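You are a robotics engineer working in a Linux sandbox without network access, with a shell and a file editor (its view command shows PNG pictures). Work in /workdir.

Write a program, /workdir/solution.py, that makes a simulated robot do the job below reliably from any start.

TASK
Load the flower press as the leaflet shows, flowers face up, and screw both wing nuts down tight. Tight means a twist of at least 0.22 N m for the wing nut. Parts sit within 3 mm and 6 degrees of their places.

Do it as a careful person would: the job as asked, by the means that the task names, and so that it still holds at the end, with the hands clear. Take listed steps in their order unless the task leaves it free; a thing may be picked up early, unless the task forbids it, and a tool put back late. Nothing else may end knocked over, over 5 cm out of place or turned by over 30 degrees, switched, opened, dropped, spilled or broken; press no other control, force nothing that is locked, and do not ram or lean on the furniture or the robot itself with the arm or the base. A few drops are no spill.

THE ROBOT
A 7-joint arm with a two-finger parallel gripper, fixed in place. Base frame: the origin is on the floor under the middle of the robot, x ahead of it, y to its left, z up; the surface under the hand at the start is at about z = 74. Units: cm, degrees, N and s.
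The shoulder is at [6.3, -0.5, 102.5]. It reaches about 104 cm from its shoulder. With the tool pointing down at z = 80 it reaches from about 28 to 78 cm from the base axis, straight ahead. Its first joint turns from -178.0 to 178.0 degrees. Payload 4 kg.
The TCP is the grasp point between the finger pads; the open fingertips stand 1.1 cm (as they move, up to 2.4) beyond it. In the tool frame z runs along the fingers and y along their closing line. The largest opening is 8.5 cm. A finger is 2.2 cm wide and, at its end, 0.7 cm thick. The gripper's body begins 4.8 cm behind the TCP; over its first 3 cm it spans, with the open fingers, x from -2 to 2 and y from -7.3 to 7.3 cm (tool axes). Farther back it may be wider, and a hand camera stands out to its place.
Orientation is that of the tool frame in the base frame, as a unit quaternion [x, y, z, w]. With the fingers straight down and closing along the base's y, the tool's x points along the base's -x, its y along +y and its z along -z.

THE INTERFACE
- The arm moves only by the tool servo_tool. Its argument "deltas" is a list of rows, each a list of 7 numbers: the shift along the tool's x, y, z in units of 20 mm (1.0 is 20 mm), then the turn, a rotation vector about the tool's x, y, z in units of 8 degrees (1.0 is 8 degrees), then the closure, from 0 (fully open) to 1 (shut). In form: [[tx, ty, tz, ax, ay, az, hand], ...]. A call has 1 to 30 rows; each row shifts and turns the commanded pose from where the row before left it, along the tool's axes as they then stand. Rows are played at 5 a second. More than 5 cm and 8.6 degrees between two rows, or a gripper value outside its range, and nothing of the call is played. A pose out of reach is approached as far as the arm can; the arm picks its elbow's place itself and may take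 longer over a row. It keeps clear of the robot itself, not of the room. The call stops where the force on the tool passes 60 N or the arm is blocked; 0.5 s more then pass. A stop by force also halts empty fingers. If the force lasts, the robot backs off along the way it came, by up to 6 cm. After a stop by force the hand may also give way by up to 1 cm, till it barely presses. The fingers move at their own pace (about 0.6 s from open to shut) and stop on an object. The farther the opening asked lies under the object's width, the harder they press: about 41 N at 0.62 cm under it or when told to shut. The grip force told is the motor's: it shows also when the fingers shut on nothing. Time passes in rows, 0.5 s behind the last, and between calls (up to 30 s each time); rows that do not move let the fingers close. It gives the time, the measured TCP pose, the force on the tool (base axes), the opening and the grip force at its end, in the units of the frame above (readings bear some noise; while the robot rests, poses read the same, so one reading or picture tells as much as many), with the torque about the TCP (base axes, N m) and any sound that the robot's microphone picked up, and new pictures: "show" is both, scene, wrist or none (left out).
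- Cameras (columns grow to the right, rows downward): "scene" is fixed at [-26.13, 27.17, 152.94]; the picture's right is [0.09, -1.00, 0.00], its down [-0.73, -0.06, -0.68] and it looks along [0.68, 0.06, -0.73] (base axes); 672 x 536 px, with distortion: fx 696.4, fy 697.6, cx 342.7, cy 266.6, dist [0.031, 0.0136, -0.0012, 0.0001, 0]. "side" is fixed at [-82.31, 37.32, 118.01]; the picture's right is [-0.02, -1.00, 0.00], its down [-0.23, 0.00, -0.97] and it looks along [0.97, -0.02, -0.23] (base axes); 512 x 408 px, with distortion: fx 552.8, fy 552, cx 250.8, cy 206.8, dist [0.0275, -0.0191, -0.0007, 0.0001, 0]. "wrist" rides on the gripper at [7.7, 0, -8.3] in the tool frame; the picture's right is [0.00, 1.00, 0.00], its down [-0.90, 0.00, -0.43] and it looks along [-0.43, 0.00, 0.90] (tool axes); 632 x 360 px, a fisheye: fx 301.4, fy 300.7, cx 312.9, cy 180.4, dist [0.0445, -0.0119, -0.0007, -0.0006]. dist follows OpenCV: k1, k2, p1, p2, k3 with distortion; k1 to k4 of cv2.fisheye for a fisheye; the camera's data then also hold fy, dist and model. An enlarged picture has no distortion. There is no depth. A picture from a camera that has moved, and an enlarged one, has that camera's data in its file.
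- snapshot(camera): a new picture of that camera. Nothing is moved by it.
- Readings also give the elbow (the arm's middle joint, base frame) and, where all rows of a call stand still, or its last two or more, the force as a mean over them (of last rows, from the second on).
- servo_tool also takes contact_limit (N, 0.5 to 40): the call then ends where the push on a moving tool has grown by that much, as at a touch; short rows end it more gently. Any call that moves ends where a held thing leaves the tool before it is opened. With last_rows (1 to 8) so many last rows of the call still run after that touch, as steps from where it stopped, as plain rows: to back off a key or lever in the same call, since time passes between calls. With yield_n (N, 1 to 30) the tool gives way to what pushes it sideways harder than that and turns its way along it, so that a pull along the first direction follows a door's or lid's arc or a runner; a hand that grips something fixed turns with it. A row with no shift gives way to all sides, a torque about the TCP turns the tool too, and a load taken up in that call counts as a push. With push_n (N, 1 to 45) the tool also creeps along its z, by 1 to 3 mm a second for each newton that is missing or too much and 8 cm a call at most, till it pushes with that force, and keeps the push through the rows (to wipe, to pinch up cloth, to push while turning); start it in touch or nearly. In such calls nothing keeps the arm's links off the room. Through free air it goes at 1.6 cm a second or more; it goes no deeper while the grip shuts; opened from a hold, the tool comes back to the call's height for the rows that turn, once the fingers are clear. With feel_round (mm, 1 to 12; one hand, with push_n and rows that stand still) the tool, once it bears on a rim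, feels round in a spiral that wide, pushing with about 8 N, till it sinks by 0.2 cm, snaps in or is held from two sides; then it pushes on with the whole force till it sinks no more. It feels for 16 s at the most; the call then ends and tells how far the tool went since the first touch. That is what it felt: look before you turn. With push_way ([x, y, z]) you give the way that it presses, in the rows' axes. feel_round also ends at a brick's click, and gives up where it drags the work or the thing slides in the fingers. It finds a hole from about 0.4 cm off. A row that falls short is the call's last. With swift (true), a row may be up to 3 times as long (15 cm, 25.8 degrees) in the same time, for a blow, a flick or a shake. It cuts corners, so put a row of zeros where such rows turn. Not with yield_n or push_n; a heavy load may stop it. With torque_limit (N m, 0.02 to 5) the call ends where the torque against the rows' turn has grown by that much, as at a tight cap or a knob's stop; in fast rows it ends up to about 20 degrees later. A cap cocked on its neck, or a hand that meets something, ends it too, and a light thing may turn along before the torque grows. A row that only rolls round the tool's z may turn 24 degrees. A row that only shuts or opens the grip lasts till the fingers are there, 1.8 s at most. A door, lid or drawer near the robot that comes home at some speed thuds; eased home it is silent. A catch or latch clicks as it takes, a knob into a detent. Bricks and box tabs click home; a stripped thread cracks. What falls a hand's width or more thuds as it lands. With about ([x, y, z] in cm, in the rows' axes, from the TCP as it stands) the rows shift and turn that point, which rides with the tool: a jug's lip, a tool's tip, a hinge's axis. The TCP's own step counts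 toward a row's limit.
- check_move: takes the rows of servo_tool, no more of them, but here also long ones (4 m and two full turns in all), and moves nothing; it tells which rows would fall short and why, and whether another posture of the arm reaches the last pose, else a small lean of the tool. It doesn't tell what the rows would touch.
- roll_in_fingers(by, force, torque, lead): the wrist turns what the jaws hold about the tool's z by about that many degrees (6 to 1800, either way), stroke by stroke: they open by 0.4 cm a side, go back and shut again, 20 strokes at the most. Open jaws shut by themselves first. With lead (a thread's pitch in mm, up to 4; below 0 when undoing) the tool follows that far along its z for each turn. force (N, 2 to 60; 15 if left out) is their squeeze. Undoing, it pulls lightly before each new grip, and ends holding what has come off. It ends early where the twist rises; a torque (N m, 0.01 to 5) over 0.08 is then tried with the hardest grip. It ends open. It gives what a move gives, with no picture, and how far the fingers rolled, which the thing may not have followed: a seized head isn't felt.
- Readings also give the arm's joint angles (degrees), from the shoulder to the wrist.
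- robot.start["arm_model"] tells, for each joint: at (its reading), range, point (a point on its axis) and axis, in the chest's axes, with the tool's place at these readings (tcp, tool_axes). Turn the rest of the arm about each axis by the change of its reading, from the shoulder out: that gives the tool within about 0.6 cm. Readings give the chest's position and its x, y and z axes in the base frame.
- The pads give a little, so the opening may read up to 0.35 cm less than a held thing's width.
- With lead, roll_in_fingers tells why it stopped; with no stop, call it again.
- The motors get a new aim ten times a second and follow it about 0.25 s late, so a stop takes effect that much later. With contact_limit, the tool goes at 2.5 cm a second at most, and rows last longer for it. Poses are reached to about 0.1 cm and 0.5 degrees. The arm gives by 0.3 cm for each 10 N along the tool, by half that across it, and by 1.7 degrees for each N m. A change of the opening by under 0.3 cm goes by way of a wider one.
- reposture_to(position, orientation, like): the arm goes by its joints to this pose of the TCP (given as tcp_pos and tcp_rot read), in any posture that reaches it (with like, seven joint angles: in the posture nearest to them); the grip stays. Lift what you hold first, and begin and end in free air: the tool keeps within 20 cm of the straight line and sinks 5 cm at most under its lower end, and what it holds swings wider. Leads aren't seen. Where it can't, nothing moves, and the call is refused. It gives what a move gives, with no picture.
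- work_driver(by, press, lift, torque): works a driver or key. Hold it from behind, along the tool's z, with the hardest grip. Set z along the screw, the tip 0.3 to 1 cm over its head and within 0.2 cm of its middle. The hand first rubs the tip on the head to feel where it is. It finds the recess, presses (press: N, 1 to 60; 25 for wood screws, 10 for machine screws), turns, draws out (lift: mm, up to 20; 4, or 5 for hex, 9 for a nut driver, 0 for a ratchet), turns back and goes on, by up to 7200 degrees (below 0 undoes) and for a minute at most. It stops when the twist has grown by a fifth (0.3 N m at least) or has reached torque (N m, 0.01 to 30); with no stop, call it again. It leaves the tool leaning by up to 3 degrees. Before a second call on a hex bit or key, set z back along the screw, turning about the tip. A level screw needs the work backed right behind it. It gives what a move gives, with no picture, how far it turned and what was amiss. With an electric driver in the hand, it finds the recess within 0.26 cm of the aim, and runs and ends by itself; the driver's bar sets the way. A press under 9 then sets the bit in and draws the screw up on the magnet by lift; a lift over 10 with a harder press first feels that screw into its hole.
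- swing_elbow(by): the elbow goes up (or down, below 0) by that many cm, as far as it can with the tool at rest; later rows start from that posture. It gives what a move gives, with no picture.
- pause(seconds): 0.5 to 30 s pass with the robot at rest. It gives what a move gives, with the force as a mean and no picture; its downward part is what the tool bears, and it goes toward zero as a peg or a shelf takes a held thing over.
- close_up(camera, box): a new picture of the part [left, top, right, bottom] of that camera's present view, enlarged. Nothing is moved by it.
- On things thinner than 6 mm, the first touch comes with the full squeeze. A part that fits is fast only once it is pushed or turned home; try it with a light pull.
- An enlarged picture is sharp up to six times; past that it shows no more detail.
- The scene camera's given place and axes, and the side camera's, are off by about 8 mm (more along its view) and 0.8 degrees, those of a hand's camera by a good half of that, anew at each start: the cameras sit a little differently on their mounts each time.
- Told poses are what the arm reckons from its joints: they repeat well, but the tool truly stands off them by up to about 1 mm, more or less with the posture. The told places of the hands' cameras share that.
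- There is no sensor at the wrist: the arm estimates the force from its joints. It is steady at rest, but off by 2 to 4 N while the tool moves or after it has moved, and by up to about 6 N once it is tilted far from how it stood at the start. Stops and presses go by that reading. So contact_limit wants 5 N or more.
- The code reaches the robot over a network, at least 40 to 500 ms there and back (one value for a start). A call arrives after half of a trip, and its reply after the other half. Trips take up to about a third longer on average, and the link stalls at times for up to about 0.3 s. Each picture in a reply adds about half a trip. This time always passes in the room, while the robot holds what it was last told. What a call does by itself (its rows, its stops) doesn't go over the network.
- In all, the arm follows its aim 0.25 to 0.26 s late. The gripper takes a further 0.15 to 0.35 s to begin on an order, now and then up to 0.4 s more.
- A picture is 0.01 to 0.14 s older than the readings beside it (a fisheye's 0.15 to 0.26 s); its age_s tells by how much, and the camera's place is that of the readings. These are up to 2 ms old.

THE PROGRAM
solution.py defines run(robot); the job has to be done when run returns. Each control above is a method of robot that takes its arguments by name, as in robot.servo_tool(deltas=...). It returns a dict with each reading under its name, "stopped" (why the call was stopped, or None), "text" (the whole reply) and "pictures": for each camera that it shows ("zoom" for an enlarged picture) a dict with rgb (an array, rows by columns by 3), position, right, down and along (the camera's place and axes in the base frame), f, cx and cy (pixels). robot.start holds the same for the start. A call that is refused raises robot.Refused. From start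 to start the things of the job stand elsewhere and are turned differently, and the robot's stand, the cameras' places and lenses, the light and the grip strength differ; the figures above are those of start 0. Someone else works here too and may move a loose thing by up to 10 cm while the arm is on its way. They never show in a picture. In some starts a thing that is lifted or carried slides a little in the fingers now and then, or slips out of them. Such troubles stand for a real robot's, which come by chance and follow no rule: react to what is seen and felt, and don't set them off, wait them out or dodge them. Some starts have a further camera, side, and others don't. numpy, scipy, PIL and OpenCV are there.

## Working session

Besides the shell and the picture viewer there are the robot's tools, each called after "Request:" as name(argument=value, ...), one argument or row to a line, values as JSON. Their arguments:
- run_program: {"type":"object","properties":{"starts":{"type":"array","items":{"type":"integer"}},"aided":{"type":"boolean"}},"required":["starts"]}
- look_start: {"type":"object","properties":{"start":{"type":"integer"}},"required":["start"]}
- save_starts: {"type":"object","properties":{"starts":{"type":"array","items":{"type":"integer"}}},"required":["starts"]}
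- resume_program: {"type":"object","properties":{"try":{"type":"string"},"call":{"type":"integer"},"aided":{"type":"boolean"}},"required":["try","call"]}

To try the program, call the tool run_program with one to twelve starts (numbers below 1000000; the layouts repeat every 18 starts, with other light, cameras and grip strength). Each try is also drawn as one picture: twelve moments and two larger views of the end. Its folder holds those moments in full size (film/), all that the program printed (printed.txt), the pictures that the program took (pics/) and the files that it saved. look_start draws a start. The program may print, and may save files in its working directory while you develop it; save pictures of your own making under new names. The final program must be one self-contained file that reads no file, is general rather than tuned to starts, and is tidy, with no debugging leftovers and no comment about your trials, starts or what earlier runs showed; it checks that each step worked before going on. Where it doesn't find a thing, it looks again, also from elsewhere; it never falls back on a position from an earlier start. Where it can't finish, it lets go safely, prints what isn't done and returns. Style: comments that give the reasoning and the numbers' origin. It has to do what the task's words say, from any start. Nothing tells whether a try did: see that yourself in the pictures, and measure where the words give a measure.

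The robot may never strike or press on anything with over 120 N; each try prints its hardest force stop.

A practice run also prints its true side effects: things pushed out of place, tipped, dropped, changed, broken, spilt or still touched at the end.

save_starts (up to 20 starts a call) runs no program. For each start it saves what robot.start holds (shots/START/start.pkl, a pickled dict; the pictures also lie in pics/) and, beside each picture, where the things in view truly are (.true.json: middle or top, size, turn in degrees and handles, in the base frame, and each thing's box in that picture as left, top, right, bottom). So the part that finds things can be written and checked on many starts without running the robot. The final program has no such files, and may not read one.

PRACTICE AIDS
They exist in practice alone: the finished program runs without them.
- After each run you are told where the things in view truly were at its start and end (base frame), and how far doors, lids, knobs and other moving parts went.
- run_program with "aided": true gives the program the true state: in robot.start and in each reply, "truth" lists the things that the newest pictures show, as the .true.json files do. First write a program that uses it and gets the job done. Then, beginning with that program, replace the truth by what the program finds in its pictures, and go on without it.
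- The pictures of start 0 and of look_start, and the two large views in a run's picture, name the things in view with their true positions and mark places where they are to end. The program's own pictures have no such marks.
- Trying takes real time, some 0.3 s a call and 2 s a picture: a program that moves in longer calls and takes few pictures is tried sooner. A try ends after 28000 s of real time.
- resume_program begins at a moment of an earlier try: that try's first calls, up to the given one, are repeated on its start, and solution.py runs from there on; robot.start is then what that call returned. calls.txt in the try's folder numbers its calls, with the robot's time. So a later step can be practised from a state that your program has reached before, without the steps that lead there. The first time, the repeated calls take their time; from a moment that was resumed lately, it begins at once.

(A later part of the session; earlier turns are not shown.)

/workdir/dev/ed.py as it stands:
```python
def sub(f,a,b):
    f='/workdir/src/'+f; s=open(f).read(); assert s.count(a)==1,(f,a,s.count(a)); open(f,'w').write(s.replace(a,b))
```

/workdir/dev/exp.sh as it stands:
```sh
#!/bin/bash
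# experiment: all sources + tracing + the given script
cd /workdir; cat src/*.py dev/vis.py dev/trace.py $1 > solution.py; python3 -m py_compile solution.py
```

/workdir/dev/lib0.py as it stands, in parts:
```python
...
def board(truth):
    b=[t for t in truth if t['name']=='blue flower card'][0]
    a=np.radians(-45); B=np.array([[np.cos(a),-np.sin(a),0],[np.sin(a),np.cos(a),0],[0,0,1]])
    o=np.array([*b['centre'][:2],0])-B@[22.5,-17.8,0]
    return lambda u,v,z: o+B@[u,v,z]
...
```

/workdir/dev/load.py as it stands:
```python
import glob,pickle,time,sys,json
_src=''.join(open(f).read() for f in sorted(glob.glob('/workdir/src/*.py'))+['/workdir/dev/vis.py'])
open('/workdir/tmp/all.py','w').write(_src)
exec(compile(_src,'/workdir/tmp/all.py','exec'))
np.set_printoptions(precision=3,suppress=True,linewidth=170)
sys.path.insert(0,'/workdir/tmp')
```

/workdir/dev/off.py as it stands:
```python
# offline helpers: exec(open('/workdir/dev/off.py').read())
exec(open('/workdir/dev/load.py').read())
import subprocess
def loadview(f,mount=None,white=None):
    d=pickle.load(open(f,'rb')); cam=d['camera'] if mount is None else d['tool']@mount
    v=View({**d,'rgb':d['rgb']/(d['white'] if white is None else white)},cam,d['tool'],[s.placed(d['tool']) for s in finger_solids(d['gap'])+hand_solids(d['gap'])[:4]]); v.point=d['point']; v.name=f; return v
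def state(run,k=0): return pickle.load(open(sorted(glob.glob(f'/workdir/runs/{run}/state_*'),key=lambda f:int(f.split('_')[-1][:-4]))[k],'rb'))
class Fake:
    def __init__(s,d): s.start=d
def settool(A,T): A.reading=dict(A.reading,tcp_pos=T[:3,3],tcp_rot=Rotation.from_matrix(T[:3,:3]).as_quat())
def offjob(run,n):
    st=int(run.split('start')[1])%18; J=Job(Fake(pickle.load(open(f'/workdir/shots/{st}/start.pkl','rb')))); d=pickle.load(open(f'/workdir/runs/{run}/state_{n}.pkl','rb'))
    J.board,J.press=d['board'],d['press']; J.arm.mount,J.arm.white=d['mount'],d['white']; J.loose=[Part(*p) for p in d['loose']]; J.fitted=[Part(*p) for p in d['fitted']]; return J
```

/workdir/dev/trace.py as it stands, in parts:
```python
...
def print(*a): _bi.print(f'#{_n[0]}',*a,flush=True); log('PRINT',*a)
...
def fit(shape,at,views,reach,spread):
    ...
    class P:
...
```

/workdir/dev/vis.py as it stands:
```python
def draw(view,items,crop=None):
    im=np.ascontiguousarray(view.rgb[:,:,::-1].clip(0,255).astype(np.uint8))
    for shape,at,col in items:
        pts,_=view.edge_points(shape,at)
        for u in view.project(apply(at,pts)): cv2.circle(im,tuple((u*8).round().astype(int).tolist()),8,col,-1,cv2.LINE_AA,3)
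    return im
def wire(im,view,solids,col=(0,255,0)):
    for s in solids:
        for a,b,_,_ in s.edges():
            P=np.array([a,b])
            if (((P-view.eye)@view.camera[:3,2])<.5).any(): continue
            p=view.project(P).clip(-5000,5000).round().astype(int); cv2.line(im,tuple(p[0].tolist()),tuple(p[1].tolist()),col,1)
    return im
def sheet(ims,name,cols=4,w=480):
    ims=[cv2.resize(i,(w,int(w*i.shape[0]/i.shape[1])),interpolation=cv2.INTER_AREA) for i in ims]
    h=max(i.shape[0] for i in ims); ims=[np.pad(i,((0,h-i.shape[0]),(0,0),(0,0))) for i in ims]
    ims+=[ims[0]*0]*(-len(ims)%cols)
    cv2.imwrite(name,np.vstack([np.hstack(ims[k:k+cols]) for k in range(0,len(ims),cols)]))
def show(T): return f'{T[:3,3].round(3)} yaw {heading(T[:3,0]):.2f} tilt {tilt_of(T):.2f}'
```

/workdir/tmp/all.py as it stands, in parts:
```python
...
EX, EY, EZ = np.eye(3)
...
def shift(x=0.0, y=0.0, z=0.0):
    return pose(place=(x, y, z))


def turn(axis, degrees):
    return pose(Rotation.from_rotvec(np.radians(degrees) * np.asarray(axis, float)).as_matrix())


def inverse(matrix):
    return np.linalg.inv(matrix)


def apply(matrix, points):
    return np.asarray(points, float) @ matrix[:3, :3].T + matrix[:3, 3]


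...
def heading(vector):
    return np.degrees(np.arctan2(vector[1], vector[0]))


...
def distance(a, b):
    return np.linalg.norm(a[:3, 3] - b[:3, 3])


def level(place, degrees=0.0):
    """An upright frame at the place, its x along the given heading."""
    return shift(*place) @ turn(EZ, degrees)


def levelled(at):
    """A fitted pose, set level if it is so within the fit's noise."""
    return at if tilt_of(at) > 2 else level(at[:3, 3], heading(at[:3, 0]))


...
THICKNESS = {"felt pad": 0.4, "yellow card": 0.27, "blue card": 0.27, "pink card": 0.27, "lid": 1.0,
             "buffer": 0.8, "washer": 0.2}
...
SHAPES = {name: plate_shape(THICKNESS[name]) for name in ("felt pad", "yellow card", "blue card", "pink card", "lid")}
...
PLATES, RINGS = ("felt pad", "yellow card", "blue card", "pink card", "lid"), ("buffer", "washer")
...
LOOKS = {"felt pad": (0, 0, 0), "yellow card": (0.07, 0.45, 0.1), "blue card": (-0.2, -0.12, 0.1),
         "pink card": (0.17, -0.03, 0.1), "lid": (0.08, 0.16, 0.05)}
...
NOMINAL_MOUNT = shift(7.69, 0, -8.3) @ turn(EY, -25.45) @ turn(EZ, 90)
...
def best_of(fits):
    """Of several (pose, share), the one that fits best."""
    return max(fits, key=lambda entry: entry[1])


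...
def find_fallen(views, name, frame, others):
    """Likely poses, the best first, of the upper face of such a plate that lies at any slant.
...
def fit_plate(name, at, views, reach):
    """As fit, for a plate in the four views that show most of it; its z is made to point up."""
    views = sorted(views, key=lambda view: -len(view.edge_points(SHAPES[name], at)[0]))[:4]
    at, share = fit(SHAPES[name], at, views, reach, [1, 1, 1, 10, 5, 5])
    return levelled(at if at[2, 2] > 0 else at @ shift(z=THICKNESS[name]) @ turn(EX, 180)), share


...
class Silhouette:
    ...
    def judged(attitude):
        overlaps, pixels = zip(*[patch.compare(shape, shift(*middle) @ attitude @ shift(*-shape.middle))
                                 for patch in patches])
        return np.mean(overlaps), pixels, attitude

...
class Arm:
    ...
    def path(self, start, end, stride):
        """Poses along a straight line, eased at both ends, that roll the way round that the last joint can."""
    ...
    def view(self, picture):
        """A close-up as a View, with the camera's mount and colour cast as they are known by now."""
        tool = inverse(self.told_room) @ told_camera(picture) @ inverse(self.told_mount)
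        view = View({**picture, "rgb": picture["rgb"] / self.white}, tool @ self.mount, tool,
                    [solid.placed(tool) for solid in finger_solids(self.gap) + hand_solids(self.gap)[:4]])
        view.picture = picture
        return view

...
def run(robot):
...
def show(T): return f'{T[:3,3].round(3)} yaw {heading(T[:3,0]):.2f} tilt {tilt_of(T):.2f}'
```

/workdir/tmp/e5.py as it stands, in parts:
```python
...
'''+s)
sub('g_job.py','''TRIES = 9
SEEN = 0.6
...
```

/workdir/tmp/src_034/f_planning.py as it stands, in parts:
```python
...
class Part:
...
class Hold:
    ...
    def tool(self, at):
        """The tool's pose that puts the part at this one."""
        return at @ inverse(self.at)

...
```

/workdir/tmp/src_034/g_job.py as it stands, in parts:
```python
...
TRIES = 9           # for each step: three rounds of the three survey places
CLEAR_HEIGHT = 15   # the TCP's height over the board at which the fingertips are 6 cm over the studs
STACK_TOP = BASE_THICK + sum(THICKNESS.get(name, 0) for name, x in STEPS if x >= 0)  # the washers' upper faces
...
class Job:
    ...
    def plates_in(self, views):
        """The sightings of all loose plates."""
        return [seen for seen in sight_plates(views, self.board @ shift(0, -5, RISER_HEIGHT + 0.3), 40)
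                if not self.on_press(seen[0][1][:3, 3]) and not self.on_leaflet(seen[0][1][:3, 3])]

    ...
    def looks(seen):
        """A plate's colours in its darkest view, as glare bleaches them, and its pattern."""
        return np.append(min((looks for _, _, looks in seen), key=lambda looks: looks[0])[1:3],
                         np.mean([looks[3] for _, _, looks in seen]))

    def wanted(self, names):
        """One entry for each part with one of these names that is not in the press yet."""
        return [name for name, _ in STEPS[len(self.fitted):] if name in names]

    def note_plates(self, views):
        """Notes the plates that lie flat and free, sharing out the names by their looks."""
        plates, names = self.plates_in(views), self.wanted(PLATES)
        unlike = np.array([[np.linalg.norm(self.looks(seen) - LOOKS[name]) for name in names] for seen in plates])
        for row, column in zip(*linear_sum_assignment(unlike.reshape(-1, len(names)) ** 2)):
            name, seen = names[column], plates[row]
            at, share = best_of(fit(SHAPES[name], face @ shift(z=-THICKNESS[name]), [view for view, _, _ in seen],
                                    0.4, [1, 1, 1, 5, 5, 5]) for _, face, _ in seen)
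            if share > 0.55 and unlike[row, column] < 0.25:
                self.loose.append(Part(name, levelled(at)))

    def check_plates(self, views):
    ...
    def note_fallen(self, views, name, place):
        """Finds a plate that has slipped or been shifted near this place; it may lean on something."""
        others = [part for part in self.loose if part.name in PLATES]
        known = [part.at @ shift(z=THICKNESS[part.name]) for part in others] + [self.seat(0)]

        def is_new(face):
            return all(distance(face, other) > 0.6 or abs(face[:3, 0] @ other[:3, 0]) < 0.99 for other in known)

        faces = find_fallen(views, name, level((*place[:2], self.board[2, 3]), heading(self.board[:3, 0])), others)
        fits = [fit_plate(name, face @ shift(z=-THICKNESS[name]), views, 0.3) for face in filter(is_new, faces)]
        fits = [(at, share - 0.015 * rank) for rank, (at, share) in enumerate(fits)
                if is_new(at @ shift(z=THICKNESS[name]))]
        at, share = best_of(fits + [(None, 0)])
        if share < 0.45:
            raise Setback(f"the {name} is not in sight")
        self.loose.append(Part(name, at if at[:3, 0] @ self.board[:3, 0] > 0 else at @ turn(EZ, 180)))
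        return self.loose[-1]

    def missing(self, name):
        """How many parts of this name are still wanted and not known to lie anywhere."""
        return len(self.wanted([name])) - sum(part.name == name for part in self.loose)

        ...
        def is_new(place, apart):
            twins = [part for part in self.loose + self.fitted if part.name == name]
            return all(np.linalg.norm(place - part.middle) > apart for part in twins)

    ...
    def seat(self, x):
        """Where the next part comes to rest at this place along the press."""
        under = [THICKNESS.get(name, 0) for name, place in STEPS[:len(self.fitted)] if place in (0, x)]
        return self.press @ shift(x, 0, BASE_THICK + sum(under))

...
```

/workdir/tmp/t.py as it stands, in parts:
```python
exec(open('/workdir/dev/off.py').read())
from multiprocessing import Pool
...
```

```bash
cd /workdir && grep -n "GRASP yellow" -A14 runs/034_start71/trace.txt | grep "GRASP\| grip " | sed -e 's/  */ /g; s/ T\[[^]]*\]//; s/ j\[[^]]*\]//' | cut -c1-190; grep -n "skew" tmp/src_0*/f_planning.py | cut -c1-200 | tail -20; cat src/e_arm.py | sed -n 1,192p
```

```text
169:GRASP yellow card w 5.00 open 6.10 tool [22.51 -9.807 2.526] yaw -179.99 tilt 180.00 roll -120 in hand [-0. 0. 1.695] yaw 180.00 tilt 180.00 next 0.0
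170- #67 t185.3 grip n=1 p[58.34, 37.81, 88.89] F[1.7, -0.6, -1.2] gap 6.12 0.0 ['mean force: [1.74, -0.33, -1.36]']
177- #72 t194.4 grip n=1 p[65.95, 16.41, 77.67] F[1.6, -1.9, 1.7] gap 5.0 2.6 ['mean force: [1.63, -1.94, 1.95]']
216:GRASP yellow card w 5.00 open 6.10 tool [12.988 -4.73 2.138] yaw -0.00 tilt 176.66 roll 70 in hand [ 6.397 -0.046 1.156] yaw -0.00 tilt 160.00 next 2.5
217- #95 t261.7 grip n=1 p[51.94, 34.26, 98.21] F[2.5, -0.2, 0.6] gap 6.12 0.0 ['mean force: [2.49, -0.18, 0.73]']
228- #104 t277.1 grip n=1 p[62.83, 26.72, 77.5] F[1.7, -2.1, 2.6] gap 4.9 0.5 ['mean force: [1.46, -1.7, 1.68]']
265:GRASP yellow card w 5.00 open 6.10 tool [13.001 -4.822 2.107] yaw 179.92 tilt 177.97 roll -110 in hand [-6.397 0.046 1.154] yaw 180.00 tilt 160.00 next 2.5
266- #125 t343.2 grip n=1 p[40.66, 41.37, 98.14] F[1.3, -0.5, 0.2] gap 6.12 0.2 ['mean force: [1.24, -0.6, 0.16]']
275- #132 t355.5 grip n=1 p[62.85, 26.59, 77.41] F[1.7, -1.1, 3.1] gap 4.83 0.8 ['mean force: [1.32, -0.56, 1.83]']
384:GRASP yellow card w 5.00 open 6.10 tool [12.96 -4.858 2.104] yaw -0.04 tilt 178.00 roll 70 in hand [ 6.4 -0.046 1.182] yaw 0.00 tilt 160.00 next 4.0
385- #177 t469.6 grip n=1 p[39.65, 21.31, 83.07] F[2.3, -1.2, 0.5] gap 6.12 0.1 ['mean force: [2.47, -1.22, 0.41]']
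397- #187 t485.4 grip n=1 p[62.73, 26.64, 77.46] F[2.4, -1.5, 2.8] gap 4.83 0.1 ['mean force: [2.0, -1.09, 1.86]']
434:GRASP yellow card w 5.00 open 6.10 tool [12.994 -4.972 2.206] yaw 179.86 tilt 174.75 roll -110 in hand [-6.398 0.037 1.324] yaw 180.00 tilt 164.00 next 4.0
435- #208 t548.7 grip n=1 p[51.95, 34.3, 98.1] F[2.3, -0.7, 0.4] gap 6.12 0.2 ['mean force: [2.33, -0.95, 0.53]']
447- #218 t565.3 grip n=1 p[62.69, 26.55, 77.59] F[0.3, -1.8, 4.2] gap 4.9 1.4 ['mean force: [0.68, -1.79, 3.27]']
485:GRASP yellow card w 5.00 open 6.10 tool [12.927 -4.982 2.225] yaw -0.31 tilt 175.39 roll 71 in hand [ 6.398 -0.037 1.33 ] yaw 0.00 tilt 164.00 next 5.5
486- #240 t629.1 grip n=1 p[52.02, 28.63, 98.15] F[1.4, -0.9, 0.8] gap 6.12 0.0 ['mean force: [1.51, -0.89, 0.64]']
498- #250 t645.6 grip n=1 p[62.56, 26.51, 77.61] F[-0.2, -2.5, 2.8] gap 4.9 1.7 ['mean force: [0.21, -2.32, 1.96]']
513:GRASP yellow card w 5.00 open 6.10 tool [22.507 -9.695 3.171] yaw 0.21 tilt 179.75 roll 60 in hand [-0. 0. 1.695] yaw 0.00 tilt 180.00 next 0.0
514- #262 t667.2 grip n=1 p[61.5, 20.94, 80.45] F[2.6, -1.6, -1.7] gap 6.15 0.0 ['mean force: [2.44, -1.55, -1.7]']
527- #266 t674.2 grip n=1 p[65.98, 16.46, 90.19] F[1.5, -0.1, -0.3] gap 8.53 0.1 ['mean force: [1.57, -0.11, -0.17]']
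627:GRASP yellow card w 5.00 open 6.10 tool [23.536 -9.421 2.509] yaw 4.71 tilt 180.00 roll 55 in hand [-1.6 -0. 1.695] yaw 0.00 tilt 180.00 next 0.0
628- #309 t775.2 grip n=1 p[41.18, 26.56, 84.25] F[1.1, -0.3, 0.4] gap 6.12 0.0 ['mean force: [1.36, -0.13, 0.31]']
636- #315 t787.9 grip n=1 p[66.88, 15.99, 77.73] F[1.1, -1.6, -0.7] gap 5.0 2.6 ['mean force: [1.14, -1.56, -0.82]']
tmp/src_021/f_planning.py:108:        # Taking it off its middle, or askew, brings a far plate within reach. Askew, its lower edge is the one
tmp/src_021/f_planning.py:110:        return [(apply(turn(EX, skew), EY), 5.0,
tmp/src_021/f_planning.py:111:                 apply(shift(x, 0, half) @ turn(EX, skew), -2.5 * abs(np.sin(np.radians(skew))) * EZ),
tmp/src_021/f_planning.py:112:                 half, half + 0.4, abs(x) / 6 + abs(skew) / 8)
tmp/src_021/f_planning.py:113:                for x in (0, -1.5, 1.5, -3, 3, -4.5, 4.5) for skew in range(-28, 29, 4)]
tmp/src_032/f_planning.py:114:        # Taking it off its middle, or askew, brings a far plate within reach. Askew, its lower edge is the one
tmp/src_032/f_planning.py:116:        return [(apply(turn(EX, skew), EY), 5.0,
tmp/src_032/f_planning.py:117:                 apply(shift(x, 0, half) @ turn(EX, skew), -2.5 * abs(np.sin(np.radians(skew))) * EZ),
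tmp/src_032/f_planning.py:118:                 half, half + 0.4, abs(x) / 6 + abs(skew) / 8)
tmp/src_032/f_planning.py:119:                for x in (0, -1.6, 1.6, -3.2, 3.2, -4.8, 4.8, -6.4, 6.4) for skew in range(-28, 29, 4)]
tmp/src_033/f_planning.py:114:        # Taking it off its middle, or askew, brings a far plate within reach. Askew, its lower edge is the one
tmp/src_033/f_planning.py:116:        return [(apply(turn(EX, skew), EY), 5.0,
tmp/src_033/f_planning.py:117:                 apply(shift(x, 0, half) @ turn(EX, skew), -2.5 * abs(np.sin(np.radians(skew))) * EZ),
tmp/src_033/f_planning.py:118:                 half, half + 0.4, abs(x) / 6 + abs(skew) / 8)
tmp/src_033/f_planning.py:119:                for x in (0, -1.6, 1.6, -3.2, 3.2, -4.8, 4.8, -6.4, 6.4) for skew in range(-28, 29, 4)]
tmp/src_034/f_planning.py:114:        # Taking it off its middle, or askew, brings a far plate within reach. Askew, its lower edge is the one
tmp/src_034/f_planning.py:116:        return [(apply(turn(EX, skew), EY), 5.0,
tmp/src_034/f_planning.py:117:                 apply(shift(x, 0, half) @ turn(EX, skew), -2.5 * abs(np.sin(np.radians(skew))) * EZ),
tmp/src_034/f_planning.py:118:                 half, half + 0.4, abs(x) / 6 + abs(skew) / 8)
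tmp/src_034/f_planning.py:119:                for x in (0, -1.6, 1.6, -3.2, 3.2, -4.8, 4.8, -6.4, 6.4) for skew in range(-28, 29, 4)]


# ---------------------------------------------------------------- the arm

class Setback(Exception):
    """A step did not work; it may at another try."""


# A picture that shows nothing of what is expected may also leave a sum or a fit without a solution.
TROUBLES = (Setback, ValueError, ArithmeticError, IndexError, cv2.error)


class Arm:
    """Moves the tool to poses and takes close-ups with the hand camera."""
    STILL = [np.zeros(6)] * 3  # the arm creeps on for half a second, and a picture is 0.25 s older than its pose

    def __init__(self, robot):
        self.robot, self.reading = robot, robot.start
        self.lens = robot.start["pictures"]["wrist"]
        self.mount, self.white = NOMINAL_MOUNT, np.ones(3)
        self.told_mount, self.told_room = NOMINAL_MOUNT, np.eye(4)  # they turn a picture's data into the tool's pose
        self.asked_gap = OPEN
        model = robot.start["arm_model"]
        points = np.array(model["point"] + [model["tcp"]]) + robot.start["chest position"]
        self.shoulder = np.append(points[0, :2], points[1, 2])
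        self.upper_arm, self.forearm, self.hand = (np.linalg.norm(points[i + 2] - points[i]) for i in (1, 3, 5))

    @property
    def tool(self):
        return pose(Rotation.from_quat(self.reading["tcp_rot"]).as_matrix(), self.reading["tcp_pos"])

    @property
    def gap(self):
        return self.reading["finger_gap"]

    @property
    def gripping(self):
        """Empty fingers read under 0.7 N, unless they have shut on each other."""
        return self.reading["grip_force"] > 1 and self.gap > 0.12

    def posture(self, place, fingers):
        """With the elbow up: the tool's pose when the wrist is not rolled, and the forearm's axes."""
        out = place - self.hand * fingers - self.shoulder
        reach, sideways = np.linalg.norm(out), unit(np.cross(EZ, out))
        lift = np.arccos(np.clip((self.upper_arm ** 2 + reach ** 2 - self.forearm ** 2)
                                 / (2 * self.upper_arm * reach), -1, 1))
        along = unit(out - self.upper_arm * apply(turn(sideways, -np.degrees(lift)), unit(out)))
        forearm = pose(np.column_stack([np.cross(along, sideways), -sideways, along]))
        return shift(*place) @ least_turn(along, fingers) @ forearm, forearm

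    def roll(self, tool):
        """What the wrist's two rolling joints make together at this pose, clockwise about the tool's z."""
        return heading((inverse(self.posture(tool[:3, 3], tool[:3, 2])[0]) @ tool)[:3, 0])

    def drawn_in(self, tool):
        """The pose, shifted on the level as far as the elbow needs: it sets the wrist 24.3 to 73.5 cm out."""
        out = tool[:3, 3] - self.hand * tool[:3, 2] - self.shoulder
        limits = np.sqrt(np.maximum(np.array([25.6, self.upper_arm + self.forearm - 1.3]) ** 2 - out[2] ** 2, 18 ** 2))
        return shift(*unit(out[:2]) * np.clip(np.linalg.norm(out[:2]), *limits) - out[:2]) @ tool

    def at_height(self, tool, z):
        return self.drawn_in(shift(z=z - tool[2, 3]) @ tool)

    def reaches(self, tool, roll=150):
        """Whether the pose leaves room in the elbow, in the wrist's bend (up to 117) and in its roll (175)."""
        if distance(self.drawn_in(tool), tool) > 1e-6:
            return False
        fingers = tool[:3, 2] @ self.posture(tool[:3, 3], tool[:3, 2])[1][:3, :3]
        bend, both = angle_between(fingers, EZ), self.roll(tool)
        first = wrap(heading(fingers), 180) if bend > 10 else 0  # the first of the two sets the way of the bend
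        return bend < 108 and abs(both) < roll and abs(both - first) < roll

    def path(self, start, end, stride):
        """Poses along a straight line, eased at both ends, that roll the way round that the last joint can."""
        swing = Rotation.from_matrix(least_turn(start[:3, 2], end[:3, 2])[:3, :3]).as_rotvec()
        rolls = self.roll(start), self.roll(end)
        shares, poses = np.linspace(0, 1, 21), []

        def between(share):
            place = start[:3, 3] + share * (end[:3, 3] - start[:3, 3])
            fingers = Rotation.from_rotvec(share * swing).apply(start[:3, 2])
            tool = self.posture(place, fingers)[0] @ turn(EZ, rolls[0] + share * (rolls[1] - rolls[0]))
            return self.drawn_in(tool) if 0.001 < share < 0.999 and distance(start, end) > 6 else tool

        steps = np.array([row_between(between(a), between(b)) for a, b in zip(shares, shares[1:])])
        rows = np.maximum(np.linalg.norm(steps[:, :3], axis=1) * 2 / stride, np.linalg.norm(steps[:, 3:], axis=1))
        rows = np.append(0, np.cumsum(rows + 1e-9))
        count = int(np.ceil(rows[-1])) + (rows[-1] > 2)
        lengths = np.array([0.5] + [1] * (count - 2) + [0.5] if count > 2 else [1] * count)
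        for done in np.cumsum(lengths) / lengths.sum():
            poses.append(between(np.interp(done * rows[-1], rows, shares)))
        return poses

    def ask(self, control, **arguments):
        try:
            return getattr(self.robot, control)(**arguments)
        except self.robot.Refused as refusal:
            raise Setback(f"the robot refused a call ({refusal})") from refusal

    def play(self, rows, **options):
        """Plays rows of six numbers with the grip as it is asked; says whether they were cut short."""
        closure = float(np.clip(1 - self.asked_gap / OPEN, 0, 1))
        rows = [[*map(float, row), closure] for row in rows]
        for first in range(0, len(rows), 30):
            self.reading = self.ask("servo_tool", deltas=rows[first:first + 30], **options)
            if self.reading["stopped"]:
                return True
        return False

    def follow(self, poses, **options):
        poses = [self.tool, *poses]
        return self.play([row_between(a, b) for a, b in zip(poses, poses[1:])] + self.STILL, **options)

    def go(self, *targets, stride=4.5):
        """Through free air, by way of these poses."""
        poses = [self.tool]
        for target in targets:
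            poses += self.path(poses[-1], target, stride)
        self.follow(poses[1:])
        if distance(self.tool, targets[-1]) > 1 or angle_between(self.tool[:3, 0], targets[-1][:3, 0]) > 3:
            raise Setback(f"the arm stopped short ({self.reading['stopped']})")

    def stand_up(self):
        """If the elbow is out to the side, brings it up, as this class reckons with; that is done high in the air."""
        for aside, (out, up) in itertools.product((0, 20, -20), ((38, 8), (30, 12), (46, 4))):
            if abs(self.reading["joint angles"][2]) > 50:
                way = heading(self.tool[:3, 3] - self.shoulder) + aside
                tool = pointing_down(self.shoulder + apply(turn(EZ, way), (out, 0, up)), way)
                with contextlib.suppress(Setback):
                    self.reading = self.ask("reposture_to", position=tool[:3, 3].tolist(),
                                            orientation=Rotation.from_matrix(tool[:3, :3]).as_quat().tolist(),
                                            like=[way, 15, 0, 85, 0, 80, 0])

    def creep(self, target, stride=0.4, limit=7):
        """Slowly to the target, or to a touch on the way; says whether it touched."""
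        return self.follow(self.path(self.tool, target, stride), contact_limit=limit)

    def settle(self, target, within=0.04, tries=6):
        """The joints stick and slip by about 1 mm at the tool, so what is missing is asked for again."""
        for _ in range(tries):
            missing = row_between(self.tool, target)
            if np.linalg.norm(self.tool[:2, 3] - target[:2, 3]) < within and np.abs(missing).max() < 0.05:
                return
            self.play([0.7 * missing] + self.STILL[1:])

    def roll_by(self, degrees, step=22.5, **options):
        """Turns the tool about its own z, clockwise; says whether that was cut short."""
        count = int(np.ceil(abs(degrees) / step + 1e-9))
        return self.play([[0, 0, 0, 0, 0, degrees / count / 8]] * count, **options)

    def grip(self, gap):
        self.asked_gap = gap
        self.play([np.zeros(6)])

    def look(self, point, radius):
        """A close-up of a ball of this radius round the point."""
        local = apply(inverse(self.tool @ self.mount), point)
        lens = np.array([[self.lens["f"], 0, self.lens["cx"]], [0, self.lens["fy"], self.lens["cy"]], [0, 0, 1]])
        pixel = cv2.fisheye.projectPoints(local[None, None], np.zeros(3), np.zeros(3), lens,
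                                          np.asarray(self.lens["dist"], float))[0].ravel()
        size = np.array(self.lens["rgb"].shape[1::-1])
        half = max(40, self.lens["f"] * np.arctan(radius / np.linalg.norm(local)))
        pixel = np.clip(pixel, 0, size)
        corners = np.clip([pixel - half, pixel + half], 0, size)
        picture = self.ask("close_up", camera="wrist", box=corners.ravel().astype(int).tolist())["pictures"]["zoom"]
        return self.view({**picture, "tcp_pos": self.reading["tcp_pos"]})

    def view(self, picture):
        """A close-up as a View, with the camera's mount and colour cast as they are known by now."""
        tool = inverse(self.told_room) @ told_camera(picture) @ inverse(self.told_mount)
        view = View({**picture, "rgb": picture["rgb"] / self.white}, tool @ self.mount, tool,
                    [solid.placed(tool) for solid in finger_solids(self.gap) + hand_solids(self.gap)[:4]])
        view.picture = picture
        return view

    def match_readings(self, views):
        """Makes the pictures' data agree with the tool's readings; returns the views anew.

        They differ by a shift that stays in the room and by one that rides with the tool, of up to 5 mm. Views
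        straight down with several headings tell the two apart; what is vertical is taken to ride with the tool.
        """
        ways = np.vstack([np.hstack([np.eye(3, 2), view.tool[:3, :3]]) for view in views])
        misses = np.concatenate([view.tool[:3, 3] - view.picture["tcp_pos"] for view in views])
        shifts = np.linalg.lstsq(ways, misses, rcond=None)[0]
        self.told_room, self.told_mount = self.told_room @ shift(*shifts[:2]), shift(*shifts[2:]) @ self.told_mount
        return [self.view(view.picture) for view in views]


def row_between(a, b):
    """The step from pose a to pose b in servo_tool's units: 2 cm and 8 degrees."""
    step = inverse(a) @ b
    return np.append(step[:3, 3] / 2, np.degrees(Rotation.from_matrix(step[:3, :3]).as_rotvec()) / 8)
```

```bash
cd /workdir && cat > tmp/e.py <<'EOF'
import sys; sys.path.insert(0,'/workdir/dev')
from ed import sub
sub('f_planning.py','''        # Taking it off its middle, or askew, brings a far plate within reach. Askew, its lower edge is the one
        # that the fingertips have to pass.
        return [(apply(turn(EX, skew), EY), 5.0,
                 apply(shift(x, 0, half) @ turn(EX, skew), -2.5 * abs(np.sin(np.radians(skew))) * EZ),
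                 half, half + 0.4, abs(x) / 6 + abs(skew) / 8)
                for x in (0, -1.6, 1.6, -3.2, 3.2, -4.8, 4.8, -6.4, 6.4) for skew in range(-28, 29, 4)]
''','''        # Taking it off its middle, or askew, brings a far plate within reach. Askew, it is narrower between the
        # pads, and its lower edge is the one that the fingertips have to pass.
        closings = {skew: apply(turn(EX, skew), EY) for skew in range(-28, 29, 4)}
        return [(way, np.abs(way) @ (0, 5, 2 * half), apply(shift(x, 0, half) @ turn(EX, skew), -2.5 * abs(way[2]) * EZ),
                 half, half + 0.4, abs(x) / 6 + abs(skew) / 8)
                for x in (0, -1.6, 1.6, -3.2, 3.2, -4.8, 4.8, -6.4, 6.4) for skew, way in closings.items()]
''')
sub('g_job.py','''        plates, names = self.plates_in(views), self.wanted(PLATES)
        unlike = np.array([[np.linalg.norm(self.looks(seen) - LOOKS[name]) for name in names] for seen in plates])
        for row, column in zip(*linear_sum_assignment(unlike.reshape(-1, len(names)) ** 2)):
            name, seen = names[column], plates[row]
            at, share = best_of(fit(SHAPES[name], face @ shift(z=-THICKNESS[name]), [view for view, _, _ in seen],
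                                    0.4, [1, 1, 1, 5, 5, 5]) for _, face, _ in seen)
            if share > 0.55 and unlike[row, column] < 0.25:
                self.loose.append(Part(name, levelled(at)))
''','''        def fitted_as(name, seen):
            return best_of(fit_plate(name, face @ shift(z=-THICKNESS[name]), views, 0.4) for _, face, _ in seen)

        # A table's edge can pass for a plate in one view. In four it meets under 0.6 of the edges, a plate over 0.8.
        plates = [seen for seen in self.plates_in(views)
                  if any(fitted_as(name, seen)[1] > 0.7 for name in ("felt pad", "lid"))]
        names = self.wanted(PLATES)
        unlike = np.array([[self.unlike(seen, name) for name in names] for seen in plates])
        for row, column in zip(*linear_sum_assignment(unlike.reshape(-1, len(names)) ** 2)):
            at, share = fitted_as(names[column], plates[row])
            if share > 0.55 and unlike[row, column] < UNLIKE:
                self.loose.append(Part(names[column], at))
''')
sub('g_job.py','''    def wanted(self, names):
''','''    def unlike(self, seen, name):
        return np.linalg.norm(self.looks(seen) - LOOKS[name])

    def wanted(self, names):
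''')
sub('g_job.py','''        faces = find_fallen(views, name, level((*place[:2], self.board[2, 3]), heading(self.board[:3, 0])), others)
''','''        # One that lies flat shows anywhere on the board.
        sought = [other for other in PLATES if self.missing(other)]
        faces = [seen[0][1] for seen in self.plates_in(views)
                 if self.unlike(seen, name) <= min(UNLIKE, *(self.unlike(seen, other) for other in sought))]
        faces += [*find_fallen(views, name, level((*place[:2], self.board[2, 3]), heading(self.board[:3, 0])), others)]
''')
sub('g_job.py','''CLEAR_HEIGHT = 15 ''','''UNLIKE = 0.33       # how far glare and shade can put a plate's looks off those in LOOKS
CLEAR_HEIGHT = 15 ''')
EOF
python3 tmp/e.py; awk 'length>120{print FILENAME": "FNR}' src/*.py; cat dev/cont.py; cat dev/trace.py | head -80
```

```text
src/f_planning.py: 117
# dev only: goes on with the job from a saved state (FROM = (start, 'run/state_N')), up to step UPTO
def _run(robot):
    job=resumed(robot,*FROM)
    try:
        while len(job.fitted)<globals().get('UPTO',14): insist(lambda attempt: job.try_again(attempt) if attempt else job.fit_next(), globals().get('NTRIES',TRIES))
    except Setback as e: print('STOPPED',e,len(job.fitted))
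    with contextlib.suppress(Setback): job.free_hand()
# dev only: log every call and save every view
import pickle as _pk, os as _os, time as _tm, builtins as _bi, traceback as _tb
np.set_printoptions(precision=3,suppress=True,linewidth=170)
_truth=[None]; _n=[0]; _f=[None]; _job=[None]
def log(*a):
    if _f[0] is None: _f[0]=open('trace.txt','w')
    _bi.print(*a,file=_f[0],flush=True)
def print(*a): _bi.print(f'#{_n[0]}',*a,flush=True); log('PRINT',*a)
def rel(T):
    J=_job[0]; return show(inverse(J.board)@T) if J is not None and J.board is not None else show(T)
def _trace(robot):
    class T:
        def __getattr__(s,k):
            f=getattr(robot,k)
            if not callable(f) or k=='Refused': return f
            def g(**kw):
                r=f(**kw); _n[0]+=1
                if 'truth' in r: _truth[0]=r['truth']
                if 'tcp_pos' in r:
                    d=kw.get('deltas'); o={a:b for a,b in kw.items() if a!='deltas'}
                    log(f"   #{_n[0]} t{r['clock']} {sys._getframe(3).f_code.co_name} n={len(d) if d else ''} {o or ''} p{r['tcp_pos']} F{r['contact_force']} T{r['torque']} gap {r['finger_gap']} {r['grip_force']} j{[round(j) for j in r['joint angles'][2:]]} {r['stopped'] or ''}", [l for l in r['text'].split('\n') if l.split(':')[0] not in ('clock','tcp_pos','tcp_rot','contact_force','torque','finger_gap','grip_force','joint angles','elbow','chest position','chest axes') and not l.startswith(('joints allow','stopped'))] or '')
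                return r
            return g
    return T()
import sys
_look=Arm.look
def _l(self,p,r):
    v=_look(self,p,r); v.n=v.picture['n']=_n[0]; _os.makedirs('views',exist_ok=True)
    _pk.dump(dict(rgb=v.picture['rgb'],white=self.white,f=v.f,cx=v.centre[0],cy=v.centre[1],camera=v.camera,tool=v.tool,gap=self.gap,point=p,truth=_truth[0]),open(f'views/{_n[0]:04d}.pkl','wb'))
    log(f'   #{_n[0]} look r={r}')
    return v
Arm.look=_l
_fit=fit; _k=[0]
def fit(shape,at,views,reach,spread):
    T,q=_fit(shape,at,views,reach,spread); fr=sys._getframe(1)
    while fr.f_code.co_name in ('best_of','<listcomp>','<genexpr>'): fr=fr.f_back
    who=fr.f_code.co_name
    if who not in ('sight_plates','fit_plate') and not (who=='look_in_hand' and 'swing' in fr.f_locals and q<.6) and not (who=='find_nut' and q<.55) and not (who=='best_pose' and len(views)>1 and q<.5):
        name=([k for k,v in SHAPES.items() if v is shape]+['other'])[0]; d=inverse(at)@T; _k[0]+=1
        log(f'FIT {_k[0]} {who} {name} share {q:.2f} at {rel(T)} moved {T[:3,3]-at[:3,3]} {np.degrees(Rotation.from_matrix(d[:3,:3]).as_rotvec()).round(1)}')
        _os.makedirs('fits',exist_ok=True); cv2.imwrite(f'fits/{_k[0]:03d}_{_n[0]}_{who}.jpg',draw(views[0],[(shape,T,(0,255,0))]))
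    return T,q
def _wrap(name):
    f=getattr(Job,name)
    def g(self,*a,**k):
        _job[0]=self; log(f'>> {name}',*[x for x in a if isinstance(x,(str,int,float))],f'cpu {_tm.process_time():.0f}')
        if name=='fit_next':
            A=self.arm; _pk.dump(dict(board=self.board,press=self.press,loose=[(p.name,p.at) for p in self.loose],fitted=[(p.name,p.at) for p in self.fitted],mount=A.mount,white=A.white,told=(A.told_mount,A.told_room),skew=A.told_room[:3,3],asked=A.asked_gap),open(f'state_{_n[0]}.pkl','wb'))
        try: return f(self,*a,**k)
        except Setback as e: log(f'!! {name}: {e}'); raise
    setattr(Job,name,g)
for _m in ('find_board','calibrate','note_plates','inspect','check_plates','find_studs','take','thread_on','lay_down','check_seated','fit_next','start_nut','tighten','try_again','slide_down','check_first_nut','free_hand','note_fallen'): _wrap(_m)
_cg=choose_grasp
def choose_grasp(part,arm,ground,nxt):
    r=_cg(part,arm,ground,nxt)
    if r is None: log('GRASP none',rel(part.at)); return r
    h,T=r; log(f'GRASP {part.name} w {h.width:.2f} open {h.opening:.2f} tool {rel(T)} roll {arm.roll(T):.0f} in hand {show(h.at)} next {nxt(h):.1f}'); return h,T
_sm=solve_mount
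def solve_mount(s):
    m,e=_sm(s); log('MOUNT',[len(x) for x in s],m[:3,3],np.degrees(Rotation.from_matrix((inverse(NOMINAL_MOUNT)@m)[:3,:3]).as_rotvec()),e); return m,e
_pl=plate_looks
def plate_looks(v,f):
    r=_pl(v,f)
    if sys._getframe(1).f_code.co_name=='check_seated': log('LOOKS',r)
    return r
def restore(job,f):
    d=_pk.load(open(f,'rb')); A=job.arm; job.board,job.press=d['board'],d['press']; A.mount,A.white,A.asked_gap=d['mount'],d['white'],d['asked']; A.told_mount,A.told_room=d['told']
    job.loose=[Part(*p) for p in d['loose']]; job.fitted=[Part(*p) for p in d['fitted']]; _job[0]=job
_run=run
def run(robot):
    try: _run(_trace(robot))
    except Exception: log(_tb.format_exc()); raise
    finally: print(f'end cpu {_tm.process_time():.0f}')
def resumed(robot,start,state):
    class P:
        def __getattr__(s,k): return getattr(robot,k)
    p=P(); p.start=_pk.load(open(f'/workdir/shots/{start}/start.pkl','rb'))
    job=Job(p); restore(job,f'/workdir/runs/{state}.pkl'); job.arm.reading=robot.pause(seconds=0.5); return job
```

```bash
cd /workdir && cat > tmp/e.py <<'EOF'
import sys; sys.path.insert(0,'/workdir/dev')
from ed import sub
sub('f_planning.py','''        return [(way, np.abs(way) @ (0, 5, 2 * half), apply(shift(x, 0, half) @ turn(EX, skew), -2.5 * abs(way[2]) * EZ),
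                 half, half + 0.4, abs(x) / 6 + abs(skew) / 8)
''','''        return [(way, np.abs(way) @ (0, 5, 2 * half),
                 apply(shift(x, 0, half) @ turn(EX, skew), -2.5 * abs(way[2]) * EZ),
                 half, half + 0.4, abs(x) / 6 + abs(skew) / 8)
''')
sub('g_job.py','''        # One that lies flat shows anywhere on the board.
        sought = [other for other in PLATES if self.missing(other)]
        faces = [seen[0][1] for seen in self.plates_in(views)
                 if self.unlike(seen, name) <= min(UNLIKE, *(self.unlike(seen, other) for other in sought))]
        faces += [*find_fallen(views, name, level((*place[:2], self.board[2, 3]), heading(self.board[:3, 0])), others)]
        fits = [fit_plate(name, face @ shift(z=-THICKNESS[name]), views, 0.3) for face in filter(is_new, faces)]
        fits = [(at, share - 0.015 * rank) for rank, (at, share) in enumerate(fits)
                if is_new(at @ shift(z=THICKNESS[name]))]
        at, share = best_of(fits + [(None, 0)])
''','''        def judged(face, doubt):
            at, share = fit_plate(name, face @ shift(z=-THICKNESS[name]), views, 0.3)
            return at, (share - doubt) * is_new(at @ shift(z=THICKNESS[name]))

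        near = find_fallen(views, name, level((*place[:2], self.board[2, 3]), heading(self.board[:3, 0])), others)
        fits = [judged(face, 0.015 * rank) for rank, face in enumerate(filter(is_new, near))]
        # One that lies flat shows anywhere on the board. It may be another that was shifted, so it counts for less.
        sought = [other for other in PLATES if self.missing(other)]
        fits += [judged(seen[0][1], 0.2) for seen in self.plates_in(views)
                 if self.unlike(seen, name) <= min(UNLIKE, *(self.unlike(seen, other) for other in sought))]
        at, share = best_of(fits + [(None, 0)])
''')
sub('g_job.py','"""Finds a plate that has slipped or been shifted near this place; it may lean on something."""','"""Finds a plate that has slipped or been shifted, most likely near this place; it may lean on something."""')
EOF
python3 tmp/e.py; awk 'length>120{print FILENAME": "FNR}' src/*.py
cat > tmp/t2.py <<'EOF'
exec(open('/workdir/dev/off.py').read())
from multiprocessing import Pool
import time
cv2.setNumThreads(1)
def one(run):
    d=state(run); n=int(sorted(glob.glob(f'/workdir/runs/{run}/state_*'),key=lambda f:int(f.split('_')[-1][:-4]))[0].split('_')[-1][:-4])
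    J=offjob(run,n); fs=sorted(glob.glob(f'/workdir/runs/{run}/views/*'))[:7]
    views=[]
    for f in fs:
        v=loadview(f,d['mount'],d['white'])
        if 'told' in d:
            T=inverse(d['told'][1])@v.tool@NOMINAL_MOUNT@inverse(d['told'][0]); v.tool=T; v.camera=T@d['mount']
        views.append(v)
    old=[p for p in J.loose if p.name in PLATES]; J.loose=[]; t=time.time(); J.note_plates(views); t=time.time()-t
    s=' '.join(f"{p.name[:2]}{min([distance(p.at,q.at) for q in old if q.name==p.name]+[99]):.2f}" for p in J.loose)
    # the lid is forgotten and sought from the press
    lid=[p for p in J.loose if p.name=='lid']; out=''
    if lid and run[-1] in '28':
        J.loose.remove(lid[0])
        try: p=J.note_fallen(views,'lid',apply(J.board,(-20,-25,0))); out=f"fallen {distance(p.at,lid[0].at):.2f}"
        except Setback as e: out=str(e)
    return f"{run[4:]} n{len(J.loose)} {t:.0f}s {s} {out}"
runs=[r.split('/')[-1] for r in sorted(glob.glob('/workdir/runs/03[34]_*')) if r[-11:]!='033_start50']
with Pool(2) as P:
    for l in P.imap(one,runs): print(l)
EOF
time python3 tmp/t2.py
```

```text
start51 n8 32s ye0.00 pi0.00 fe0.00 li0.00 fe0.00 fe0.08 bl0.09 fe0.05 
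start52 n8 34s bl0.02 fe0.00 ye28.91 fe0.02 pi0.01 fe0.01 fe0.01 li0.00 fallen 22.69
start53 n8 30s fe0.01 fe0.00 fe0.00 fe0.01 ye0.03 pi0.03 bl0.01 li0.02 
start54 n8 31s ye0.00 pi0.00 bl0.01 fe0.00 fe0.00 fe0.01 li0.05 fe0.02 
start55 n8 33s fe0.03 fe0.02 fe0.00 fe0.00 bl0.07 ye0.00 pi0.00 li0.06 
start56 n8 33s ye28.75 bl0.00 fe0.00 fe0.00 fe0.00 pi0.01 li0.02 fe0.04 
start57 n8 33s bl0.00 ye0.00 fe0.00 fe0.00 fe0.00 pi0.01 li0.02 fe0.01 
start58 n8 32s fe0.00 fe0.02 fe0.01 fe0.00 bl0.04 ye0.00 pi0.00 li0.03 fallen 0.00
start59 n8 29s fe0.02 fe0.00 fe0.01 fe0.00 bl0.01 ye0.00 pi0.00 li0.04 
start60 n8 29s ye0.00 bl0.02 fe0.00 fe0.00 pi0.05 li0.09 fe0.02 fe0.05 
start61 n8 32s fe0.01 fe0.00 fe0.02 fe0.01 bl0.03 ye0.01 pi0.00 li0.00 
start50 n8 29s bl0.00 ye0.00 pi0.00 fe0.00 fe0.00 fe0.03 li0.01 fe0.04 
start62 n8 31s fe0.01 fe0.00 fe0.02 fe0.00 bl0.02 ye0.00 pi0.00 li56.57 fallen 0.00
start63 n8 30s ye0.00 pi0.00 fe0.00 fe0.00 li0.04 bl0.01 fe0.01 fe0.05 
start64 n8 28s fe0.00 fe0.00 fe0.04 fe0.00 bl0.00 ye0.00 pi0.00 li0.07 
start65 n8 33s fe0.02 fe0.00 fe0.00 bl0.01 fe0.05 pi0.00 ye0.00 li0.01 
start66 n8 32s fe0.01 fe0.01 fe0.00 fe0.00 bl0.00 ye0.00 pi0.00 li0.02 
start67 n8 33s ye0.03 pi0.00 bl0.01 fe0.03 fe0.01 fe0.00 li0.00 fe0.00 
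start68 n8 31s ye0.00 fe0.01 fe0.01 pi0.04 li0.04 bl0.01 fe0.01 fe0.03 fallen 0.00
start69 n8 29s fe0.01 fe0.00 fe0.00 fe0.02 bl0.00 ye0.00 pi0.00 li0.07 
start70 n8 29s fe0.00 fe0.00 fe0.01 fe0.00 bl0.04 ye0.00 pi0.00 li0.04 
start71 n8 29s fe0.01 fe0.00 fe0.02 fe0.00 bl0.02 ye0.00 pi0.05 li0.02 
start72 n8 27s bl0.01 ye0.00 fe0.00 pi0.00 fe0.00 li0.02 fe0.03 fe0.06 fallen 0.00
real	7m41.709s
user	14m20.454s
sys	0m5.021s
```

```bash
cd /workdir && cat > tmp/t3.py <<'EOF'
exec(open('/workdir/dev/off.py').read())
run='033_start52'
d=state(run); n=int(sorted(glob.glob(f'/workdir/runs/{run}/state_*'),key=lambda f:int(f.split('_')[-1][:-4]))[0].split('_')[-1][:-4])
J=offjob(run,n); fs=sorted(glob.glob(f'/workdir/runs/{run}/views/*'))[:7]
views=[loadview(f,d['mount'],d['white']) for f in fs]
J.loose=[]; J.note_plates(views)
for p in J.loose: print(p.name,show(inverse(J.board)@p.at))
lid=[p for p in J.loose if p.name=='lid']; J.loose.remove(lid[0])
_fp=fit_plate
def fit_plate(name,at,v,r):
    a,s=_fp(name,at,v,r)
    if s>.45: print('  ',show(inverse(J.board)@a),round(s,2))
    return a,s
p=J.note_fallen(views,'lid',apply(J.board,(-20,-25,0))); print(show(inverse(J.board)@p.at))
EOF
python3 tmp/t3.py
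```

```text
blue card [ 22.569 -17.845   0.764] yaw 0.05 tilt 0.00
felt pad [-22.545   6.229   0.825] yaw -0.02 tilt 0.00
yellow card [22.558 -9.818  0.79 ] yaw 0.04 tilt 0.00
felt pad [-22.55  -17.82    0.772] yaw -0.06 tilt 0.00
pink card [22.567 -1.791  0.81 ] yaw 0.02 tilt 0.00
felt pad [-22.553  -9.808   0.791] yaw -0.02 tilt 0.00
felt pad [-22.549  -1.787   0.822] yaw -0.01 tilt 0.00
lid [22.559  6.244  0.802] yaw -0.02 tilt 0.00
   [ 0.762 -0.034  0.167] yaw 0.01 tilt 5.52 0.76
   [-0.083  0.176  1.537] yaw -0.77 tilt 19.96 0.54
   [ -6.144 -24.167   0.56 ] yaw 1.40 tilt 36.92 0.52
   [-22.542   6.218   0.219] yaw 0.01 tilt 0.00 0.88
   [-22.545 -17.81    0.171] yaw -0.16 tilt 0.00 0.91
   [22.56  -1.794  0.071] yaw 0.02 tilt 0.00 0.97
   [-22.559  -9.834   0.16 ] yaw -0.04 tilt 0.00 0.94
   [-22.546  -1.784   0.211] yaw -0.02 tilt 0.00 0.99
   [23.12   6.434  0.334] yaw 0.06 tilt 2.68 0.72
[ 0.762 -0.034  0.167] yaw 0.01 tilt 5.52
```

```bash
cd /workdir && cat > tmp/e.py <<'EOF'
import sys; sys.path.insert(0,'/workdir/dev')
from ed import sub
sub('g_job.py','''        known = [part.at @ shift(z=THICKNESS[part.name]) for part in others] + [self.seat(0)]

        def is_new(face):
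            return all(distance(face, other) > 0.6 or abs(face[:3, 0] @ other[:3, 0]) < 0.99 for other in known)
''','''        known = [part.at @ shift(z=THICKNESS[part.name]) for part in others] + [self.seat(0)]

        def is_new(face):
            """It is neither a known plate nor a layer of the stack."""
            if distance(face, self.press @ shift(z=face[2, 3] - self.press[2, 3])) < 2 and face[2, 3] < known[-1][2, 3]:
                return False
            return all(distance(face, other) > 0.6 or abs(face[:3, 0] @ other[:3, 0]) < 0.99 for other in known)
''')
sub('g_job.py','''        fits += [judged(seen[0][1], 0.2) for seen in self.plates_in(views)
                 if self.unlike(seen, name) <= min(UNLIKE, *(self.unlike(seen, other) for other in sought))]
''','''        for seen in self.plates_in(views):
            if self.unlike(seen, name) <= min(UNLIKE, *(self.unlike(seen, other) for other in sought)):
                fits += [judged(face, 0.2) for _, face, _ in seen if is_new(face)]
''')
sub('g_job.py','''            if distance(face, self.press @ shift(z=face[2, 3] - self.press[2, 3])) < 2 and face[2, 3] < known[-1][2, 3]:
                return False
''','''            x, y, z = apply(inverse(self.seat(0)), face[:3, 3])
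            if np.hypot(x, y) < 2 and z < 0:
                return False
''')
EOF
python3 tmp/e.py; awk 'length>120{print FILENAME": "FNR}' src/*.py; python3 tmp/t3.py | tail -8; grep -n "slipped\|left the tool" runs/034_start71/trace.txt | head -3 | cut -c1-120; head -c 1500 dev/inject.py
```

```text
   [ 0.762 -0.034  0.167] yaw 0.01 tilt 5.52 0.76
   [-0.083  0.176  1.537] yaw -0.77 tilt 19.96 0.54
   [ -6.144 -24.167   0.56 ] yaw 1.40 tilt 36.92 0.52
   [23.12   6.434  0.334] yaw 0.06 tilt 2.68 0.72
   [22.559  6.244  0.802] yaw -0.02 tilt 0.00 0.84
   [22.559  6.244  0.803] yaw -0.02 tilt 0.00 0.84
   [22.56   6.244  0.801] yaw -0.02 tilt 0.00 0.84
[22.559  6.244  0.802] yaw -0.02 tilt 0.00
180:   #74 t198.4 follow n=21  p[68.02, 24.42, 80.34] F[0.2, 0.5, -0.3] T[0.06, -0.17, -0.15] gap 4.83 0.1 j[6, 48, -6, 
181:!! thread_on: the arm stopped short (stopped in row 7: the held thing left the tool; the commanded pose is now the m
182:!! fit_next: the arm stopped short (stopped in row 7: the held thing left the tool; the commanded pose is now the me
# dev only: lets go of the part at a random moment of its carry, to practise the recovery
_rng=np.random.default_rng(); _inj=dict(arm=False,count={})
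def _t_on(self,x,_f=Job.thread_on):
    k=len(self.fitted); c=_inj['count'].get(k,0)
    if self.held.name in DROP and _rng.random()<(globals().get('PDROP',1) if c==0 else 0): _inj['arm']=True
    _inj['count'][k]=c+1
    return _f(self,x)
Job.thread_on=_t_on
def _play(self,rows,_f=Arm.play,**o):
    if _inj['arm'] and len(rows)>4:
        _inj['arm']=False; n=len(rows)-3; k=int(_rng.integers(int(n*globals().get('EARLIEST',.1)),n+1)); c=float(np.clip(1-self.asked_gap/OPEN,0,1)); c2=max(0,1-(self.gap+.7)/OPEN)
        R=[[*map(float,r),c] for r in rows[:k]]+[[*map(float,r),c2] for r in (list(rows[k:k+3]))]+[[0]*6+[c2]]*2
        for i in range(0,len(R),30): self.reading=self.ask('servo_tool',deltas=R[i:i+30])
        _f(self,[np.zeros(6)]*3); log('DROPPED',_job[0].held.name,k,n,rel(self.tool@_job[0].held.at)); return True
    return _f(self,rows,**o)
Arm.play=_play
def _nf(self,views,name,place,_f=Job.note_fallen):
    seen={}
    for v in views:
        for t in (_pk.load(open(f'views/{v.picture["n"]:04d}.pkl','rb'))['truth'] or []):
            if t['name'].split()[0]==name.split()[0] or (name=='lid' and 'lid' in t['name']): seen[tuple(t['centre'])]=t
    for t in seen.values():
        p=apply(inverse(self.board),t['centre'])
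        if t['tilt'] or abs(t['yaw']+45)>1 or (abs(abs(p[0])-22.5)>.5 and np.hypot(*p[:2])>.3): log('T
```

```bash
cd /workdir && (echo "FROM=(17,'034_start71/state_66'); UPTO=2"; cat dev/cont.py) > tmp/x2.py; dev/exp.sh tmp/x2.py; sed -n 72,78p runs/034_start71/calls.txt | cut -c1-120
```

```text
72 194.4 s servo_tool
73 196.1 s servo_tool
74 198.4 s servo_tool
75 201.2 s servo_tool
76 202.6 s servo_tool
77 206.7 s servo_tool
78 206.9 s close_up
```

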